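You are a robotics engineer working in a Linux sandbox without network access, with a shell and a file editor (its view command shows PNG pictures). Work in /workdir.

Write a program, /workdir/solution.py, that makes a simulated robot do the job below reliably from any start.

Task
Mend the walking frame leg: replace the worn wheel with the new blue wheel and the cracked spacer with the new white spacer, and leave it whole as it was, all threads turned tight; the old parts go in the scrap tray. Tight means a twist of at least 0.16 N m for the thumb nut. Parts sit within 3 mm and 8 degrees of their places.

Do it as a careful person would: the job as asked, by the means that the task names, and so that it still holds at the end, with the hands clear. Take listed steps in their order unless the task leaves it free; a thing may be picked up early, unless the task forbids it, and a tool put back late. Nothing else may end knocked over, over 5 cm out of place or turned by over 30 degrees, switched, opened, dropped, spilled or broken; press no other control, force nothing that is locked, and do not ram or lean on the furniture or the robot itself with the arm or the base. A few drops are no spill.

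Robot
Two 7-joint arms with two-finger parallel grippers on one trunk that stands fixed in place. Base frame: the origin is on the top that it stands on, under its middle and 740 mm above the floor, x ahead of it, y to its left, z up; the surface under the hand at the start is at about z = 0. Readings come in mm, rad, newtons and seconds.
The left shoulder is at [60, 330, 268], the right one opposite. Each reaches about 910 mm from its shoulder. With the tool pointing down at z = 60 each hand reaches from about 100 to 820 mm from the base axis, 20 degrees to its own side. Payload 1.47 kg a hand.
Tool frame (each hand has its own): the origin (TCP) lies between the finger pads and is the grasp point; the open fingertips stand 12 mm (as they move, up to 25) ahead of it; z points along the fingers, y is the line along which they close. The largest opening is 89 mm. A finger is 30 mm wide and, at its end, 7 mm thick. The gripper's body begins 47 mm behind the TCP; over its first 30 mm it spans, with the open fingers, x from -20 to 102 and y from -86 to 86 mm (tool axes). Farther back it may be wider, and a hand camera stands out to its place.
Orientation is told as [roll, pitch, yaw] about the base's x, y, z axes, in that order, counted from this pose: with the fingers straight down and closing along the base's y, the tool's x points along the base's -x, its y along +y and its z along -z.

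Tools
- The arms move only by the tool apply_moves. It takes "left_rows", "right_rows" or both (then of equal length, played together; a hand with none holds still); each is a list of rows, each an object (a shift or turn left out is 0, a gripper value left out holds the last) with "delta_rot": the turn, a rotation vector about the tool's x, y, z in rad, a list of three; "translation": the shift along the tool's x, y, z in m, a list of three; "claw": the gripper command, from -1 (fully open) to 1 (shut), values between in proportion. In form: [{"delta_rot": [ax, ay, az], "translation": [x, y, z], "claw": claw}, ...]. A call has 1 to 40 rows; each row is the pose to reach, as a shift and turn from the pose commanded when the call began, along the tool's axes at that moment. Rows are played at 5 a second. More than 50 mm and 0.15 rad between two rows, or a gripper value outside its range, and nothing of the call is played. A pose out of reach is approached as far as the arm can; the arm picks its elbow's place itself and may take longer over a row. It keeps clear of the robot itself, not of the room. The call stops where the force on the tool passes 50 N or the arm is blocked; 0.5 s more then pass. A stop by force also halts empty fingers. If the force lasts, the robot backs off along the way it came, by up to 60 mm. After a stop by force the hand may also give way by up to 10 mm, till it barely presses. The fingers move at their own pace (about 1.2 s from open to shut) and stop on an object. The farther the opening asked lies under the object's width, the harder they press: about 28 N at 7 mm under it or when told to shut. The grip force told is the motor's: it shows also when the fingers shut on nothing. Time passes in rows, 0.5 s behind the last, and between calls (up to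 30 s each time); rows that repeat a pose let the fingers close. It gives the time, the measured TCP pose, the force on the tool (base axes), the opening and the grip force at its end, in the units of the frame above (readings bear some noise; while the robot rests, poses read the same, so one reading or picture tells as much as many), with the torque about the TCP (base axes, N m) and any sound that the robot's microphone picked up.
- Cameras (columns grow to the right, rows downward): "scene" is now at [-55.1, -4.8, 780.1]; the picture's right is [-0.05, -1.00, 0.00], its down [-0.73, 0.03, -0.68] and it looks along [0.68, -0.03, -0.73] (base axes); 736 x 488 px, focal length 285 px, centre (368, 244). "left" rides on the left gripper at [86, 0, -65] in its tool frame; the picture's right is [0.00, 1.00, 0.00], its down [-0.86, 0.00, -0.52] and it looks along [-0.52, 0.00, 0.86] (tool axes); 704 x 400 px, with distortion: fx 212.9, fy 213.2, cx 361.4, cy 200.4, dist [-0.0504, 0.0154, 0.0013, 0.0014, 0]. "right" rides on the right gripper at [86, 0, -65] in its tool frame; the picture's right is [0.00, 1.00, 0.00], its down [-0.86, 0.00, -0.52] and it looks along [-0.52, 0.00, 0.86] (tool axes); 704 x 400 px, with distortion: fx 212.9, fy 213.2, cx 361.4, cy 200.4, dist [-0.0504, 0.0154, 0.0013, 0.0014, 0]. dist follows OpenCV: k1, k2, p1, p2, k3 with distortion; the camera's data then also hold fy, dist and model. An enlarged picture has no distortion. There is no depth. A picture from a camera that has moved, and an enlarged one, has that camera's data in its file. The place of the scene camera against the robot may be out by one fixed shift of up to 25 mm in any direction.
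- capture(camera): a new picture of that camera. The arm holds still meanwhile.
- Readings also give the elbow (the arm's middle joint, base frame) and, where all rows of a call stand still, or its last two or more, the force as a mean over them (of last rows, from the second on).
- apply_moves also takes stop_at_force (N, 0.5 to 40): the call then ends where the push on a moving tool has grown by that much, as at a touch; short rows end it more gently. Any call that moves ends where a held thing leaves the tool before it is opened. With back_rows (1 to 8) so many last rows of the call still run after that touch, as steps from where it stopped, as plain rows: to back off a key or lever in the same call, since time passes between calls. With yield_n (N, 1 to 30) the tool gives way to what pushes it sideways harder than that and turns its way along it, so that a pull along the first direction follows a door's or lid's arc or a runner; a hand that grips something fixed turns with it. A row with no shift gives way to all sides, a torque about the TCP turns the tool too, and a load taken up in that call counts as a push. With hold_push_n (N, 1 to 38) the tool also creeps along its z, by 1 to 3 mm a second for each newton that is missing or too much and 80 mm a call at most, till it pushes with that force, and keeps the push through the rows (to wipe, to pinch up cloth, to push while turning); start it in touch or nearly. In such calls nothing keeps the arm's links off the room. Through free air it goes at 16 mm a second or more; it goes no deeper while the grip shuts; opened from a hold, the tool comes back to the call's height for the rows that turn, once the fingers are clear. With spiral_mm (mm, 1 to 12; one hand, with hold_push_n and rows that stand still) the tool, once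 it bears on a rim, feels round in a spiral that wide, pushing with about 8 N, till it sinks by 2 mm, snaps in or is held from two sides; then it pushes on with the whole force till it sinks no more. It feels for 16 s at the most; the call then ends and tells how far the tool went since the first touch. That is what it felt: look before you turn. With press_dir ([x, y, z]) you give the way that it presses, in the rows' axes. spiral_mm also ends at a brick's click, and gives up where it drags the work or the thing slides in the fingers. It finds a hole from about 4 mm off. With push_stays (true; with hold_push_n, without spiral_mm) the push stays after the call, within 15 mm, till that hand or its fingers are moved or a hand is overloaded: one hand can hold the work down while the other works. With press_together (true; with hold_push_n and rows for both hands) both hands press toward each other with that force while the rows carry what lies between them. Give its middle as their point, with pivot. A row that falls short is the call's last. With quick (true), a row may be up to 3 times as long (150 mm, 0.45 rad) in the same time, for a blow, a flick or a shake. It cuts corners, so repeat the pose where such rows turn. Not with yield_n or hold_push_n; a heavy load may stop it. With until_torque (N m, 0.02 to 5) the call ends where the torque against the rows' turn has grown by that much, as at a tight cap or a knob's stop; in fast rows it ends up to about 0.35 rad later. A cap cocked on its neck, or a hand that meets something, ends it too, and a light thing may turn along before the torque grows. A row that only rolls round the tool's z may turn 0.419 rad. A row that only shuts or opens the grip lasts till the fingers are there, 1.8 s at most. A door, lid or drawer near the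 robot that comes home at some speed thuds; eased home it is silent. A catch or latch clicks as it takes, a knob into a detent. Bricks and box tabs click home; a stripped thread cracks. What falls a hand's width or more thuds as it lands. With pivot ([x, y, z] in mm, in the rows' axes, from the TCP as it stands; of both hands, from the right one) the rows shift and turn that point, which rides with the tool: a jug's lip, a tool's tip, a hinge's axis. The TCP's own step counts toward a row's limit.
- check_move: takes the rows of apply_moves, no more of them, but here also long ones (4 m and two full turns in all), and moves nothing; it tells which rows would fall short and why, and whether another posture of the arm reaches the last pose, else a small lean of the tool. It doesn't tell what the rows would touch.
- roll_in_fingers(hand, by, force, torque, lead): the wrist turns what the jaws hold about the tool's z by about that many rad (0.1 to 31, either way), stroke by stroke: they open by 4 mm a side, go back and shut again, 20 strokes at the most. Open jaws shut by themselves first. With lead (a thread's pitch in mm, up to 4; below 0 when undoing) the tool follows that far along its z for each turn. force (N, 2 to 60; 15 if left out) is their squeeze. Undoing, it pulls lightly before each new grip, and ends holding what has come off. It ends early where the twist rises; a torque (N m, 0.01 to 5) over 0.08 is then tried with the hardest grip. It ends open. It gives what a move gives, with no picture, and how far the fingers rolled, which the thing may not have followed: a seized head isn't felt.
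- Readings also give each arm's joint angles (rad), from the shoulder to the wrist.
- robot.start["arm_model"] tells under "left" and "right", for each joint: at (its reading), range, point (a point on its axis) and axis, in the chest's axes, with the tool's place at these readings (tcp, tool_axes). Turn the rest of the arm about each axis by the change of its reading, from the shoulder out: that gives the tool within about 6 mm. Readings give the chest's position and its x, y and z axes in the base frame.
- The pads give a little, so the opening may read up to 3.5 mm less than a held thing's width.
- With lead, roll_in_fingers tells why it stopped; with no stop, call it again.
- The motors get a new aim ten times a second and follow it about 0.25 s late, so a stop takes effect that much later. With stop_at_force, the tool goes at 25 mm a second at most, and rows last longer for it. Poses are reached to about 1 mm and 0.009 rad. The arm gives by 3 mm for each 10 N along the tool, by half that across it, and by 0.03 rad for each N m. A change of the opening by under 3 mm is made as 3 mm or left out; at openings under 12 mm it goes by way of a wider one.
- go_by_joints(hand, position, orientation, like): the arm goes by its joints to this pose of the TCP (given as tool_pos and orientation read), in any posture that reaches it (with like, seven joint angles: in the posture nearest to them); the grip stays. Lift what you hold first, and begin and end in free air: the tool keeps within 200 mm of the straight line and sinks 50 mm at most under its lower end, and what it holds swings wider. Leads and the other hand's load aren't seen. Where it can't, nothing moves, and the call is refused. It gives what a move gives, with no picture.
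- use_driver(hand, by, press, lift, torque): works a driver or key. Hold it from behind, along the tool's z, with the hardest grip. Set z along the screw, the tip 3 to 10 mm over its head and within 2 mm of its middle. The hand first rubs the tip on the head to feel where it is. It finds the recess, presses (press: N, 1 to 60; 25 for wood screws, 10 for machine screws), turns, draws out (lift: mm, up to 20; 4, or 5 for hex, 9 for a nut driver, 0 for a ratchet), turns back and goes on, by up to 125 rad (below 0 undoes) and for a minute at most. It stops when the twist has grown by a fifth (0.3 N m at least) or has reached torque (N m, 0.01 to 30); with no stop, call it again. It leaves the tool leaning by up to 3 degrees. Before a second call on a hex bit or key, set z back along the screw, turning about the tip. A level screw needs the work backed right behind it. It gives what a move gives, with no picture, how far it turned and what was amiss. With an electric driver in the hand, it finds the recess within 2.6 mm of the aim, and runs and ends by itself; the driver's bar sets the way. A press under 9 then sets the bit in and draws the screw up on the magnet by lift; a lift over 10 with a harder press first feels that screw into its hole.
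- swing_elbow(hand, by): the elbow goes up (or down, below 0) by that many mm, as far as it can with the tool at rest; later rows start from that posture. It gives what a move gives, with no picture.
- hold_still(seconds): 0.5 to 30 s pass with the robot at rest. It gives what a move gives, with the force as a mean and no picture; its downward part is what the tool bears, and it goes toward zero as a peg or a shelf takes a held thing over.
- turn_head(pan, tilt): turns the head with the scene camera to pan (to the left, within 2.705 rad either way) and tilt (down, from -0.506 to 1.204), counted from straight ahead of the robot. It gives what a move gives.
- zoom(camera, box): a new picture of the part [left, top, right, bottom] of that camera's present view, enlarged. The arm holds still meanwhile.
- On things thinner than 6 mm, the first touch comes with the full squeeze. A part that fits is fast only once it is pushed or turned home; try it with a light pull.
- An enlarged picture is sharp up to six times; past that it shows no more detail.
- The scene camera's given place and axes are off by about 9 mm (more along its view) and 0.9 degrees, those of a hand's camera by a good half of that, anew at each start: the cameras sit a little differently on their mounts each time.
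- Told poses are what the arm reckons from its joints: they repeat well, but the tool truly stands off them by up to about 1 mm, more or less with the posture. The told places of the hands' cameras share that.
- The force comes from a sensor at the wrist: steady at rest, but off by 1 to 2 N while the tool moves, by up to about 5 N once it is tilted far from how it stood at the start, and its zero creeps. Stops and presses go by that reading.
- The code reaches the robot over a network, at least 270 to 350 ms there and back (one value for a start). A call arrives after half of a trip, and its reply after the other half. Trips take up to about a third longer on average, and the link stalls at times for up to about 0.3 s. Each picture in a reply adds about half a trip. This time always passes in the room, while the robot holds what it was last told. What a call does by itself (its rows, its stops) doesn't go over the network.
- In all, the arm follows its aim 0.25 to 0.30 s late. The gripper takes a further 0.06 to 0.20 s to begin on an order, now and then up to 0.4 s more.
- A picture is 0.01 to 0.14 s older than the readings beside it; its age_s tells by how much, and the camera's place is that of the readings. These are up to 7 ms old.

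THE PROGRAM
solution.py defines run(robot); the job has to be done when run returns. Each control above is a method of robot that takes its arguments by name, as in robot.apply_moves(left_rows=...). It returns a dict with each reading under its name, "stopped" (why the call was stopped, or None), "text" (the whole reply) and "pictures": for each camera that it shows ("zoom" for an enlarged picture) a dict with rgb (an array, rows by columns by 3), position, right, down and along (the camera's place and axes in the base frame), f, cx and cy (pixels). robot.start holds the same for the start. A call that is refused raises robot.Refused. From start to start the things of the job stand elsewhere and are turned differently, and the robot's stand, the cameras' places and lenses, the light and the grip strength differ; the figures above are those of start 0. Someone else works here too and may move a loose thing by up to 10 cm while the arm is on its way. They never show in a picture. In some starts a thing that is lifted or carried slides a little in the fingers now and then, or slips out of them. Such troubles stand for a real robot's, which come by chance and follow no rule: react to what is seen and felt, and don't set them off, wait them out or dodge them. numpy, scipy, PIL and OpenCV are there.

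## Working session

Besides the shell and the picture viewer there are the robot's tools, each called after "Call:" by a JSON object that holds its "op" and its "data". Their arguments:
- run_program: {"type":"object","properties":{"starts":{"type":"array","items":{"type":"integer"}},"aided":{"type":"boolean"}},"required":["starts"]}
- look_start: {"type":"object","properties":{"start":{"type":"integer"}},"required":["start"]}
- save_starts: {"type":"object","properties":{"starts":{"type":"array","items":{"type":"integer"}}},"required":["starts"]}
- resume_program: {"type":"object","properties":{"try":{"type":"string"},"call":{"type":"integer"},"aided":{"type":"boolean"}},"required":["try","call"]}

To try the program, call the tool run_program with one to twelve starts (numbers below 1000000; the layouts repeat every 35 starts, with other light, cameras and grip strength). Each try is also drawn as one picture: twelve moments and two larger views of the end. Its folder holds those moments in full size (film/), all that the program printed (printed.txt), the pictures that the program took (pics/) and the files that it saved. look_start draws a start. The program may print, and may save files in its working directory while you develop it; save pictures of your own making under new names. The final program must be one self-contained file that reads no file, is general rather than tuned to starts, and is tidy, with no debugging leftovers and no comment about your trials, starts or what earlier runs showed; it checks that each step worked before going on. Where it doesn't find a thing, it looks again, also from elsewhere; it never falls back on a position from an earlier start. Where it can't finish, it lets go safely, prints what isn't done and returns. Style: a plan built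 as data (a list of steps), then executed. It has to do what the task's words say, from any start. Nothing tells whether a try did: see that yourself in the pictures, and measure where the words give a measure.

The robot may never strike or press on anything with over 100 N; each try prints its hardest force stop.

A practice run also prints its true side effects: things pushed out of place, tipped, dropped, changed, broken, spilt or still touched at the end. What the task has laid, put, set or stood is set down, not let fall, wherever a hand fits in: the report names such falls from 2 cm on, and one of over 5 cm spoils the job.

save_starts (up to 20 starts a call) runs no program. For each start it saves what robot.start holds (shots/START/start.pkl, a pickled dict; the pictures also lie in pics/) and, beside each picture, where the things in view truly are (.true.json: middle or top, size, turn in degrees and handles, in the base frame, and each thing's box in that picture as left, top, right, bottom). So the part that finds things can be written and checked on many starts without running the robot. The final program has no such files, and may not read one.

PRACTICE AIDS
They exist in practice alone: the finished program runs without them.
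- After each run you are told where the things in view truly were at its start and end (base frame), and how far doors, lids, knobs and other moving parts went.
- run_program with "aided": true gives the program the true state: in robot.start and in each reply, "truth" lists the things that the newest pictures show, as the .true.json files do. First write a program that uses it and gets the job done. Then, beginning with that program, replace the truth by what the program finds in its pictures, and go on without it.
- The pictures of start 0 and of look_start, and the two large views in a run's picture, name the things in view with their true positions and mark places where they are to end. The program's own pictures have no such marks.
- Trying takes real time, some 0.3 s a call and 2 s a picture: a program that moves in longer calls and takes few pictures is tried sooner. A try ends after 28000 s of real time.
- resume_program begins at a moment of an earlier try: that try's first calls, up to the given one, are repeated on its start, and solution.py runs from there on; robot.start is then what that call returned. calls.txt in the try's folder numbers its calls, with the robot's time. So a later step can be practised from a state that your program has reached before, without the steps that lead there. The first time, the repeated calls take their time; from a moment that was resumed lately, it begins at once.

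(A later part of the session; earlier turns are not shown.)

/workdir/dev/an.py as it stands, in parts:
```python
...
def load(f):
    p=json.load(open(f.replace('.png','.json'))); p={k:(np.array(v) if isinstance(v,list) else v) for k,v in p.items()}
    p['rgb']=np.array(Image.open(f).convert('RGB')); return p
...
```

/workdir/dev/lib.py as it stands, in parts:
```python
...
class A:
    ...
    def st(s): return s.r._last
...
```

View /workdir/m.png

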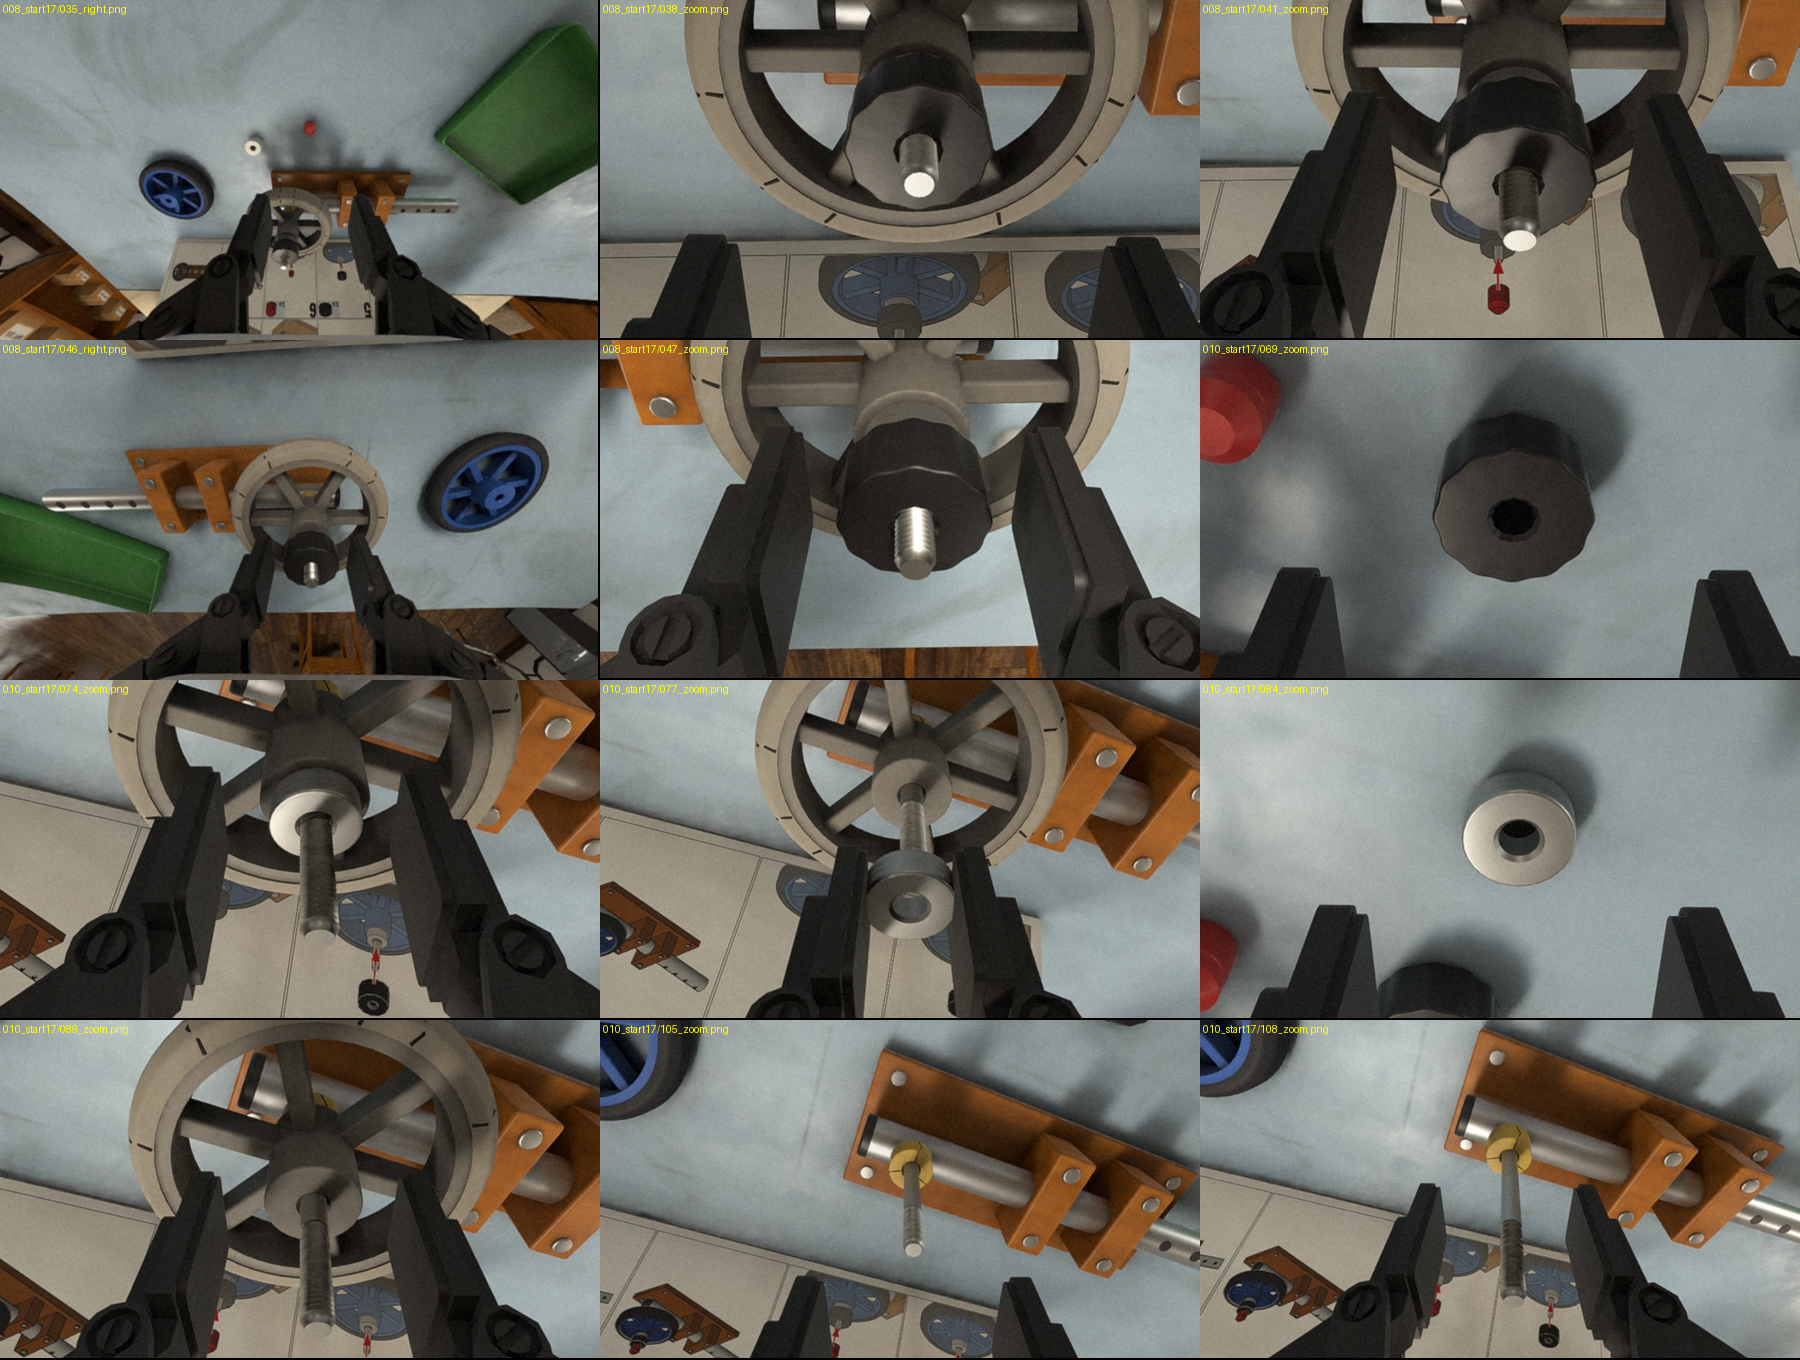

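```bash
cd /workdir && grep -h -i "roll\|spiral" runs/008_start17/printed.txt runs/010_start17/printed.txt runs/013_start17/printed.txt runs/014_start17/printed.txt | cut -c1-560; grep -h "push\|top" runs/014_start17/printed.txt | cut -c1-130
```

```text
roll t 136.9 [539.6, -60.9, 142.5] [0.01, 0.005, -0.021] F [-0.3, 0.2, 0.1] M [-0.04, -0.04, 0.0] gap 48.1 0.1 q [-0.08, 0.433, 0.668, 1.831, -0.304, 0.983, -2.407] None ['fingers rolled: -12.566', 'strokes: 6']
roll t 202.5 [540.8, -60.9, 145.3] [-0.004, 0.009, -0.023] F [-0.1, 0.8, -0.4] M [-0.13, -0.02, 0.0] gap 48.1 0.0 q [-0.047, 0.431, 0.637, 1.812, -0.297, 1.005, -2.41] None ['fingers rolled: -12.566', 'strokes: 5']
roll t 267.6 [540.3, -60.7, 147.8] [-0.005, 0.009, -0.019] F [-0.8, 0.4, 0.1] M [-0.05, -0.12, 0.0] gap 48.1 0.0 q [-0.059, 0.431, 0.654, 1.808, -0.305, 1.016, -2.407] None ['fingers rolled: -12.566', 'strokes: 5']
roll t 287.1 [541.3, -60.2, 153.6] [-0.002, 0.012, 0.689] F [-0.8, 0.2, -0.2] M [-0.03, -0.14, 0.0] gap 32.0 27.9 q [-0.171, 0.473, 0.799, 1.789, -0.389, 1.056, -3.058] it has come off its thread and is still held ['fingers rolled: -3.84', 'strokes: 2', 'stopped: it has come off its thread and is still held']
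dict_keys(['stopped', 'text', 'time', 'left_tool_pos', 'left_orientation', 'left_ft_force', 'left_moment', 'left_finger_gap', 'left_grip_force', 'left_joint angles', 'left_elbow', 'right_tool_pos', 'right_orientation', 'right_ft_force', 'right_moment', 'right_finger_gap', 'right_grip_force', 'right_joint angles', 'right_elbow', 'chest position', 'chest axes', 'head pan, tilt', 'fingers rolled', 'strokes', 'truth', 'pictures', 'arm_model'])
spiral t 539.2 [538.9, -61.7, 148.5] [-0.002, 0.007, -2.801] F [-0.4, -0.2, 1.1] M [0.06, -0.12, 0.01] gap 32.0 27.9 q [0.674, 0.34, -0.182, 1.845, 0.075, 0.955, 0.119] stopped in row 3 (right hand): it sank and bears again, or is held from two sides; the commanded pose is now the measured one ['the right tool went since the first touch: [1.6, -3.6, -21.4]', 'stopped in row 3 (right hand): it sank and bears again, or is held from two sides; the commanded pose is now the measured one']
roll t 607.6 [539.8, -60.7, 146.1] [-0.014, -0.003, 0.332] F [-0.7, 0.4, 0.5] M [-0.05, -0.12, 0.0] gap 48.1 0.1 q [1.225, 0.478, -0.819, 1.82, 0.389, 1.016, 3.063] None ['fingers rolled: 18.85', 'strokes: 7']
roll t 674.7 [540.5, -61.0, 143.8] [-0.01, -0.007, 0.323] F [-1.2, -0.2, -0.2] M [0.03, -0.17, 0.01] gap 48.1 0.0 q [1.241, 0.49, -0.84, 1.826, 0.415, 1.009, 3.054] None ['fingers rolled: 15.708', 'strokes: 6']
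roll t 702.8 [540.5, -60.7, 144.1] [-0.002, 0.0, 1.337] F [-1.1, 0.0, -0.1] M [-0.01, -0.18, 0.01] gap 47.6 0.1 q [1.023, 0.41, -0.579, 1.829, 0.265, 0.979, 2.136] the twist at the wrist rose to the torque asked for ['fingers rolled: 2.339', 'strokes: 3', 'stopped: the twist at the wrist rose to the torque asked for']
spiral t 750.7 [540.5, -59.2, 169.4] [0.002, -0.005, -0.149] F [-2.8, 1.2, 8.6] M [0.0, -0.15, 0.0] gap 0.0 20.7 q [1.468, 1.576, -1.951, 1.695, 1.529, 1.944, 3.056] None ['the right tool went since the first touch: [0.3, 0.0, 0.0]']
spiral t 740.0 [540.1, -60.7, 162.2] [0.005, 0.002, -2.805] F [-1.6, -1.0, 0.8] M [0.01, -0.17, 0.0] gap 17.7 28.1 q [0.515, 0.328, -0.002, 1.812, -0.005, 1.0, 0.18] stopped in row 3 (right hand): it sank and bears again, or is held from two sides; the commanded pose is now the measured one ['the right tool went since the first touch: [-1.4, -0.8, -8.1]', 'stopped in row 3 (right hand): it sank and bears again, or is held from two sides; the commanded pose is now the measured one']
spiral t 740.0 [540.1, -60.7, 162.2] [0.005, 0.002, -2.805] F [-1.6, -1.0, 0.8] M [0.01, -0.17, 0.0] gap 17.7 28.1 q [0.515, 0.328
push t 742.0 [540.4, -60.8, 162.2] [0.005, 0.003, -2.805] F [-2.5, -1.4, 3.3] M [0.02, -0.17, 0.01] gap 17.7 28.1 q [0.515, 0.328,
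push t 743.5 [540.5, -60.8, 162.1] [0.005, 0.003, -2.805] F [-4.3, -2.2, 6.7] M [-0.01, -0.11, 0.0] gap 17.7 27.8 q [0.513, 0.328,
push t 744.9 [540.5, -60.7, 162.0] [0.005, 0.003, -2.805] F [-6.3, -3.2, 10.2] M [-0.04, -0.07, 0.0] gap 17.7 28.1 q [0.513, 0.328
push t 746.4 [540.5, -60.7, 162.0] [0.005, 0.006, -2.805] F [-7.9, -4.3, 13.6] M [-0.06, -0.03, 0.0] gap 17.7 27.6 q [0.513, 0.328
push t 747.9 [540.5, -60.7, 161.9] [0.005, 0.006, -2.805] F [-9.7, -5.3, 16.7] M [-0.07, 0.01, 0.0] gap 17.7 28.2 q [0.513, 0.328,
push t 749.4 [540.8, -60.6, 161.5] [0.005, 0.007, -2.805] F [-10.3, -5.8, 19.0] M [-0.09, 0.03, 0.0] gap 17.7 27.9 q [0.513, 0.328
push t 750.9 [540.5, -60.9, 160.3] [0.005, 0.005, -2.805] F [-12.7, -7.0, 20.9] M [-0.09, -0.03, 0.03] gap 17.7 27.2 q [0.513, 0.3
push t 752.4 [540.5, -60.9, 160.2] [0.005, 0.007, -2.805] F [-13.4, -7.2, 23.7] M [-0.15, 0.0, 0.03] gap 17.7 28.3 q [0.513, 0.328
push t 753.9 [540.5, -60.9, 160.1] [0.005, 0.007, -2.805] F [-15.2, -8.3, 26.8] M [-0.13, 0.0, 0.02] gap 17.7 28.1 q [0.513, 0.328
push t 755.4 [541.8, -60.2, 157.8] [0.005, 0.012, -2.805] F [-12.3, -6.6, 24.6] M [-0.13, -0.09, 0.01] gap 17.7 28.1 q [0.513, 0.3
push t 757.0 [541.8, -60.2, 157.8] [0.003, 0.014, -2.805] F [-12.0, -6.9, 26.4] M [-0.1, -0.08, 0.02] gap 17.7 28.4 q [0.513, 0.33
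push t 758.5 [541.8, -60.2, 157.7] [0.003, 0.016, -2.805] F [-13.6, -7.8, 29.6] M [-0.14, -0.07, 0.02] gap 17.7 28.0 q [0.513, 0.3
top t 766.6 [539.5, -61.0, 170.1] [0.004, -0.002, -2.805] F [-1.0, -1.1, 0.8] M [-0.05, -0.21, -0.02] gap 17.9 27.7 q [0.51, 0.319
top t 769.7 [539.6, -60.9, 170.0] [0.005, -0.002, -2.805] F [-9.4, -6.4, 15.9] M [-0.21, 0.0, 0.02] gap 17.9 28.3 q [0.51, 0.321, 
```

```bash
cd /workdir && cat dev/e3.py; cut -c1-200 runs/008_start17/printed.txt | head -40; python3 - <<'E'
import pickle,glob,numpy as np
for s in range(0,35,3):
    try: st=pickle.load(open(f'shots/{s}/start.pkl','rb'))
    except: continue
    print(s,st['left_tool_pos'],st['right_tool_pos'],st['left_orientation'],st['pictures']['scene']['position'].round(), st['pictures']['left']['f'],st['pictures']['right']['f'], st['head pan, tilt'])
print(st['pictures']['left'].keys())
E
```

```text
def run(robot):
    w=W(robot); L=A(w,'left'); a=A(w,'right')
    c=np.array([540,-60,0.]); Y=-np.pi; R=rot(Y)
    L.move([300,400,450],rot(0))
    gbj(a,[520,-150,380],Y); a.show()
    a.move([660,-130,200],R); a.show()
    for g in (89,50,24,0):
        a.move([660,-130,40],R,gap=g,hold=5); a.show('g%d'%g)
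        a.move([660,-130,5],R,step=1,stop_at_force=3); a.show('touch')
        a.call('hold_still',seconds=0.5); a.show()
    a.move([660,-130,200],R,gap=50)
    a.move(c+[0,0,200],R); a.move(c+[0,0,160],R); a.move(c+[0,0,160],R); a.show()
    a.grip(0); a.show('grip')
    a.move(c+[0,0,185],R,step=3); a.show('up')
    a.move([660,-90,185],R); a.move([660,-90,40],R); a.move([660,-90,15],R,step=1,stop_at_force=3); a.show('down')
    a.grip(50); a.move([660,-90,200],R); tr(robot)
    a.move(c+[0,0,200],R,gap=55); zoom_at(a,c+[0,0,135],50)
    a.move(c+[0,0,141],R); a.move(c+[0,0,141],R); a.show()
    zoom_at(a,c+[0,0,125],70)
    a.grip(0); a.show('grip')
    for i in range(6):
        r=a.call('roll_in_fingers',hand='right',by=-12.56,lead=-1.25,force=25); a.show('roll'); tr(robot,['thumb nut'])
        zoom_at(a,a.p-[0,0,15],70)
        if a.gap<33: break
 t 7.3 [520.1, -150.4, 380.2] [0.003, 0.002, -3.14] F [-0.5, -0.1, 0.1] M [0.02, -0.09, 0.01] gap 88.8 0.1 q [0.559, 0.073, -0.195, 1.518, 0.01, 1.55, 0.363] None []
 t 9.4 [660.4, -128.8, 201.2] [-0.002, 0.002, -3.138] F [-0.4, 0.7, 0.7] M [-0.1, -0.07, 0.0] gap 88.8 0.1 q [0.45, 0.599, -0.183, 1.299, 0.11, 1.251, 0.26] None []
g89 t 12.3 [658.6, -130.5, 38.0] [-0.004, -0.004, 3.136] F [-0.6, 0.4, 0.1] M [-0.05, -0.09, 0.0] gap 88.8 0.0 q [0.435, 0.775, -0.148, 1.487, 0.14, 0.892, 0.246] None []
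touch t 18.9 [659.6, -129.8, 12.6] [-0.002, -0.004, 3.136] F [-0.4, 0.2, 0.4] M [-0.05, -0.02, -0.01] gap 88.8 0.0 q [0.431, 0.824, -0.143, 1.48, 0.143, 0.85, 0.244] stopped in row 29 (right hand): th
 t 20.2 [659.7, -129.8, 12.6] [-0.004, -0.004, 3.136] F [-0.4, 0.2, 0.2] M [-0.05, -0.05, 0.0] gap 88.8 0.0 q [0.429, 0.824, -0.141, 1.48, 0.143, 0.85, 0.243] None []
g50 t 22.3 [660.6, -130.1, 39.7] [0.004, 0.004, -3.135] F [-0.4, 0.5, 0.0] M [-0.07, -0.04, 0.0] gap 49.9 0.0 q [0.436, 0.775, -0.148, 1.484, 0.127, 0.89, 0.243] None []
touch t 27.3 [659.4, -129.8, 23.1] [0.002, 0.004, -3.133] F [-0.6, -0.1, 0.3] M [0.02, -0.09, 0.0] gap 49.9 0.0 q [0.433, 0.801, -0.143, 1.491, 0.133, 0.857, 0.239] stopped in row 20 (right hand): the
 t 28.6 [659.4, -129.8, 23.2] [0.002, 0.003, 3.141] F [-0.7, -0.2, 0.2] M [0.02, -0.08, 0.01] gap 49.9 0.0 q [0.435, 0.801, -0.145, 1.491, 0.133, 0.857, 0.248] None []
g24 t 30.7 [660.1, -130.1, 39.7] [0.0, -0.002, 3.142] F [-0.4, 0.3, -0.3] M [-0.05, -0.06, 0.0] gap 23.9 0.1 q [0.431, 0.777, -0.145, 1.478, 0.131, 0.897, 0.246] None []
touch t 35.2 [660.7, -130.2, 25.4] [0.0, -0.002, 3.142] F [-0.7, 0.3, 0.7] M [-0.06, -0.06, 0.0] gap 23.9 0.0 q [0.429, 0.803, -0.141, 1.477, 0.133, 0.873, 0.244] stopped in row 18 (right hand): the f
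 t 36.5 [660.8, -130.1, 25.4] [0.0, -0.002, 3.142] F [-0.3, 0.2, 0.2] M [-0.04, -0.04, 0.0] gap 23.9 0.0 q [0.429, 0.803, -0.141, 1.475, 0.134, 0.873, 0.244] None []
g0 t 38.6 [659.9, -130.2, 39.8] [0.0, -0.002, 3.142] F [-0.6, 0.1, 0.1] M [0.0, -0.09, 0.0] gap 0.0 22.5 q [0.431, 0.775, -0.143, 1.48, 0.129, 0.897, 0.248] None []
touch t 42.9 [659.6, -130.0, 24.5] [0.0, -0.002, 3.142] F [-0.6, 0.6, 0.5] M [-0.09, -0.05, 0.0] gap 0.0 23.0 q [0.428, 0.801, -0.14, 1.482, 0.133, 0.869, 0.246] stopped in row 17 (right hand): the fo
 t 44.3 [659.8, -129.9, 24.5] [0.0, -0.002, 3.142] F [-0.3, 0.6, 0.1] M [-0.08, -0.05, 0.0] gap 0.0 21.7 q [0.428, 0.801, -0.14, 1.482, 0.133, 0.869, 0.246] None []
 t 50.2 [539.9, -59.4, 160.4] [0.002, -0.002, -3.14] F [-0.3, 0.6, 0.1] M [-0.08, -0.05, 0.0] gap 49.7 0.0 q [0.602, 0.335, -0.099, 1.808, 0.038, 1.002, 0.485] None []
grip t 52.1 [540.1, -60.8, 160.4] [0.005, -0.004, 3.142] F [-0.8, -2.1, 0.6] M [-0.12, -0.01, -0.02] gap 17.9 28.0 q [0.602, 0.335, -0.101, 1.808, 0.037, 1.005, 0.487] None []
up t 54.8 [539.9, -58.2, 184.9] [-0.002, 0.004, -3.138] F [-0.5, 0.2, -0.5] M [-0.03, -0.09, -0.01] gap 17.9 27.6 q [0.604, 0.305, -0.098, 1.778, 0.033, 1.054, 0.489] None ['heard: pop']
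down t 62.8 [660.4, -90.1, 25.7] [0.005, -0.002, 3.137] F [-0.8, 0.2, 0.4] M [-0.02, -0.14, 0.0] gap 17.9 27.4 q [0.478, 0.85, -0.133, 1.389, 0.122, 0.915, 0.321] stopped in row 19 (right hand): the f
   TRUTH {'white spacer': ([631.0, -4.0, 8.0], -56.0, 0), 'blue wheel': ([545.0, 146.0, 19.0], 42.0, 0), 'steel collar': ([540.0, -60.0, 111.0], 90.0, 0), 'thumb nut': ([540.0, -60.0, 124.0], 90.0, 0)
 t 71.6 [539.9, -60.0, 140.2] [0.0, -0.002, 3.142] F [-0.4, 0.2, 0.0] M [-0.02, -0.07, 0.0] gap 55.2 0.1 q [0.604, 0.36, -0.101, 1.834, 0.045, 0.951, 0.482] None []
grip t 73.9 [539.6, -60.8, 140.8] [0.004, 0.005, 3.14] F [-0.8, -2.4, 1.7] M [-0.07, -0.12, 0.0] gap 32.0 28.3 q [0.606, 0.354, -0.105, 1.843, 0.038, 0.944, 0.487] None []
roll t 136.9 [539.6, -60.9, 142.5] [0.01, 0.005, -0.021] F [-0.3, 0.2, 0.1] M [-0.04, -0.04, 0.0] gap 48.1 0.1 q [-0.08, 0.433, 0.668, 1.831, -0.304, 0.983, -2.407] None ['fingers rolled: -12.566', 's
   TRUTH {'thumb nut': ([540.0, -60.0, 126.0], 90.0, 0)}
roll t 202.5 [540.8, -60.9, 145.3] [-0.004, 0.009, -0.023] F [-0.1, 0.8, -0.4] M [-0.13, -0.02, 0.0] gap 48.1 0.0 q [-0.047, 0.431, 0.637, 1.812, -0.297, 1.005, -2.41] None ['fingers rolled: -12.566',
   TRUTH {'thumb nut': ([540.0, -60.0, 129.0], 89.0, 0)}
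roll t 267.6 [540.3, -60.7, 147.8] [-0.005, 0.009, -0.019] F [-0.8, 0.4, 0.1] M [-0.05, -0.12, 0.0] gap 48.1 0.0 q [-0.059, 0.431, 0.654, 1.808, -0.305, 1.016, -2.407] None ['fingers rolled: -12.566',
   TRUTH {'thumb nut': ([540.0, -60.0, 131.0], 89.0, 0)}
roll t 287.1 [541.3, -60.2, 153.6] [-0.002, 0.012, 0.689] F [-0.8, 0.2, -0.2] M [-0.03, -0.14, 0.0] gap 32.0 27.9 q [-0.171, 0.473, 0.799, 1.789, -0.389, 1.056, -3.058] it has come off its thread and 
   TRUTH {'thumb nut': ([540.0, -60.0, 137.0], -51.0, 1)}
0 [381.8, 87.2, 422.8] [365.2, -282.8, 366.8] [0.0, 0.0, 0.0] [-55.  -5. 780.] 212.9 212.9 [-0.047, 0.826]
3 [342.8, 188.3, 348.4] [383.6, -77.6, 383.2] [0.004, -0.002, -0.005] [-59.  18. 776.] 212.9 212.9 [0.18, 0.859]
6 [350.0, 177.2, 435.4] [362.4, -148.6, 436.2] [0.0, 0.002, 0.002] [-60.   4. 774.] 212.9 212.9 [0.042, 0.887]
9 [326.5, 216.3, 391.2] [370.9, -124.9, 363.6] [0.0, 0.0, 0.0] [-55.  19. 782.] 212.9 212.9 [0.18, 0.805]
12 [413.3, 208.3, 370.8] [364.0, -144.4, 372.5] [0.002, 0.002, 0.0] [-57.   2. 778.] 212.9 212.9 [0.023, 0.846]
15 [373.4, 119.0, 426.3] [309.4, -239.9, 396.7] [0.0, 0.0, 0.0] [-58. -16. 777.] 212.9 212.9 [-0.159, 0.852]
18 [377.5, 104.3, 396.5] [335.3, -202.6, 351.2] [0.0, 0.0, 0.0] [-64. -24. 773.] 212.9 212.9 [-0.241, 0.895]
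21 [378.9, 98.3, 404.2] [338.3, -197.3, 341.6] [0.0, 0.0, 0.0] [-55. -25. 784.] 212.9 212.9 [-0.236, 0.792]
24 [356.5, 162.3, 372.1] [371.4, -123.9, 389.9] [0.0, 0.0, 0.0] [-55. -14. 781.] 212.9 212.9 [-0.134, 0.817]
27 [339.6, 195.3, 391.8] [380.3, -93.0, 329.6] [0.0, 0.002, 0.002] [-61.  18. 774.] 212.9 212.9 [0.183, 0.88]
30 [346.5, 183.3, 340.1] [379.7, -95.7, 387.8] [-0.002, 0.0, 0.002] [-56.   1. 779.] 212.9 212.9 [0.009, 0.836]
33 [376.7, 106.2, 428.1] [324.4, -219.4, 368.6] [-0.004, 0.004, 0.003] [-67. -14. 767.] 212.9 212.9 [-0.155, 0.955]
dict_keys(['position', 'right', 'down', 'along', 'f', 'cx', 'cy', 'fy', 'dist', 'model', 'age_s', 'rgb'])
```

```bash
cd /workdir && cat runs/008_start17/pics/046_right.json; echo; cat runs/008_start17/pics/047_zoom.json; echo; cat runs/006_start17/pics/026_zoom.json; echo; python3 -c "
from PIL import Image
for f in ['runs/008_start17/pics/047_zoom.png','runs/006_start17/pics/026_zoom.png','runs/010_start17/pics/069_zoom.png']: print(Image.open(f).size)"; head -5 runs/014_start17/calls.txt | cut -c1-200; cat runs/013_start17/printed.txt | cut -c1-60 | head -5; python3 -V
```

```text
{"position": [453.3, -60.6, 207.7], "right": [0.0215, 0.9997, 0.0104], "down": [0.8576, -0.0238, 0.5139], "along": [0.5139, -0.002, -0.8579], "f": 212.9, "cx": 361.4, "cy": 200.4, "fy": 213.2, "dist": [-0.0504, 0.0154, 0.0013, 0.0014, 0], "model": "radial", "age_s": 0.039}
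{"position": [453.3, -60.6, 207.7], "right": [0.0215, 0.9997, 0.0105], "down": [0.8576, -0.0238, 0.5138], "along": [0.5139, -0.002, -0.8579], "f": 587.3, "cx": 355.7, "cy": 26.6, "age_s": 0.042}
{"position": [478.5, -351.2, 294.1], "right": [-0.8, 0.6, -0.0003], "down": [0.5132, 0.6845, 0.5178], "along": [0.3109, 0.4141, -0.8555], "f": 455.0, "cx": 161.0, "cy": 1.7, "age_s": 0.027}
(704, 397)
(704, 397)
(704, 397)
1 3.1 s apply_moves
2 7.3 s go_by_joints
3 9.4 s apply_moves
4 12.3 s apply_moves
5 18.9 s apply_moves
 t 530.4 [538.5, -60.1, 169.4] [0.0, 0.002, -2.798] F [-1.1,
 t 532.5 [536.3, -58.2, 173.2] [0.0, 0.002, -2.798] F [-1.0,
spiral t 539.2 [538.9, -61.7, 148.5] [-0.002, 0.007, -2.801]
   TRUTH {'thumb nut': ([540.0, -60.0, 131.0], 109.0, 0)}
roll t 607.6 [539.8, -60.7, 146.1] [-0.014, -0.003, 0.332] F
Python 3.13.15
```

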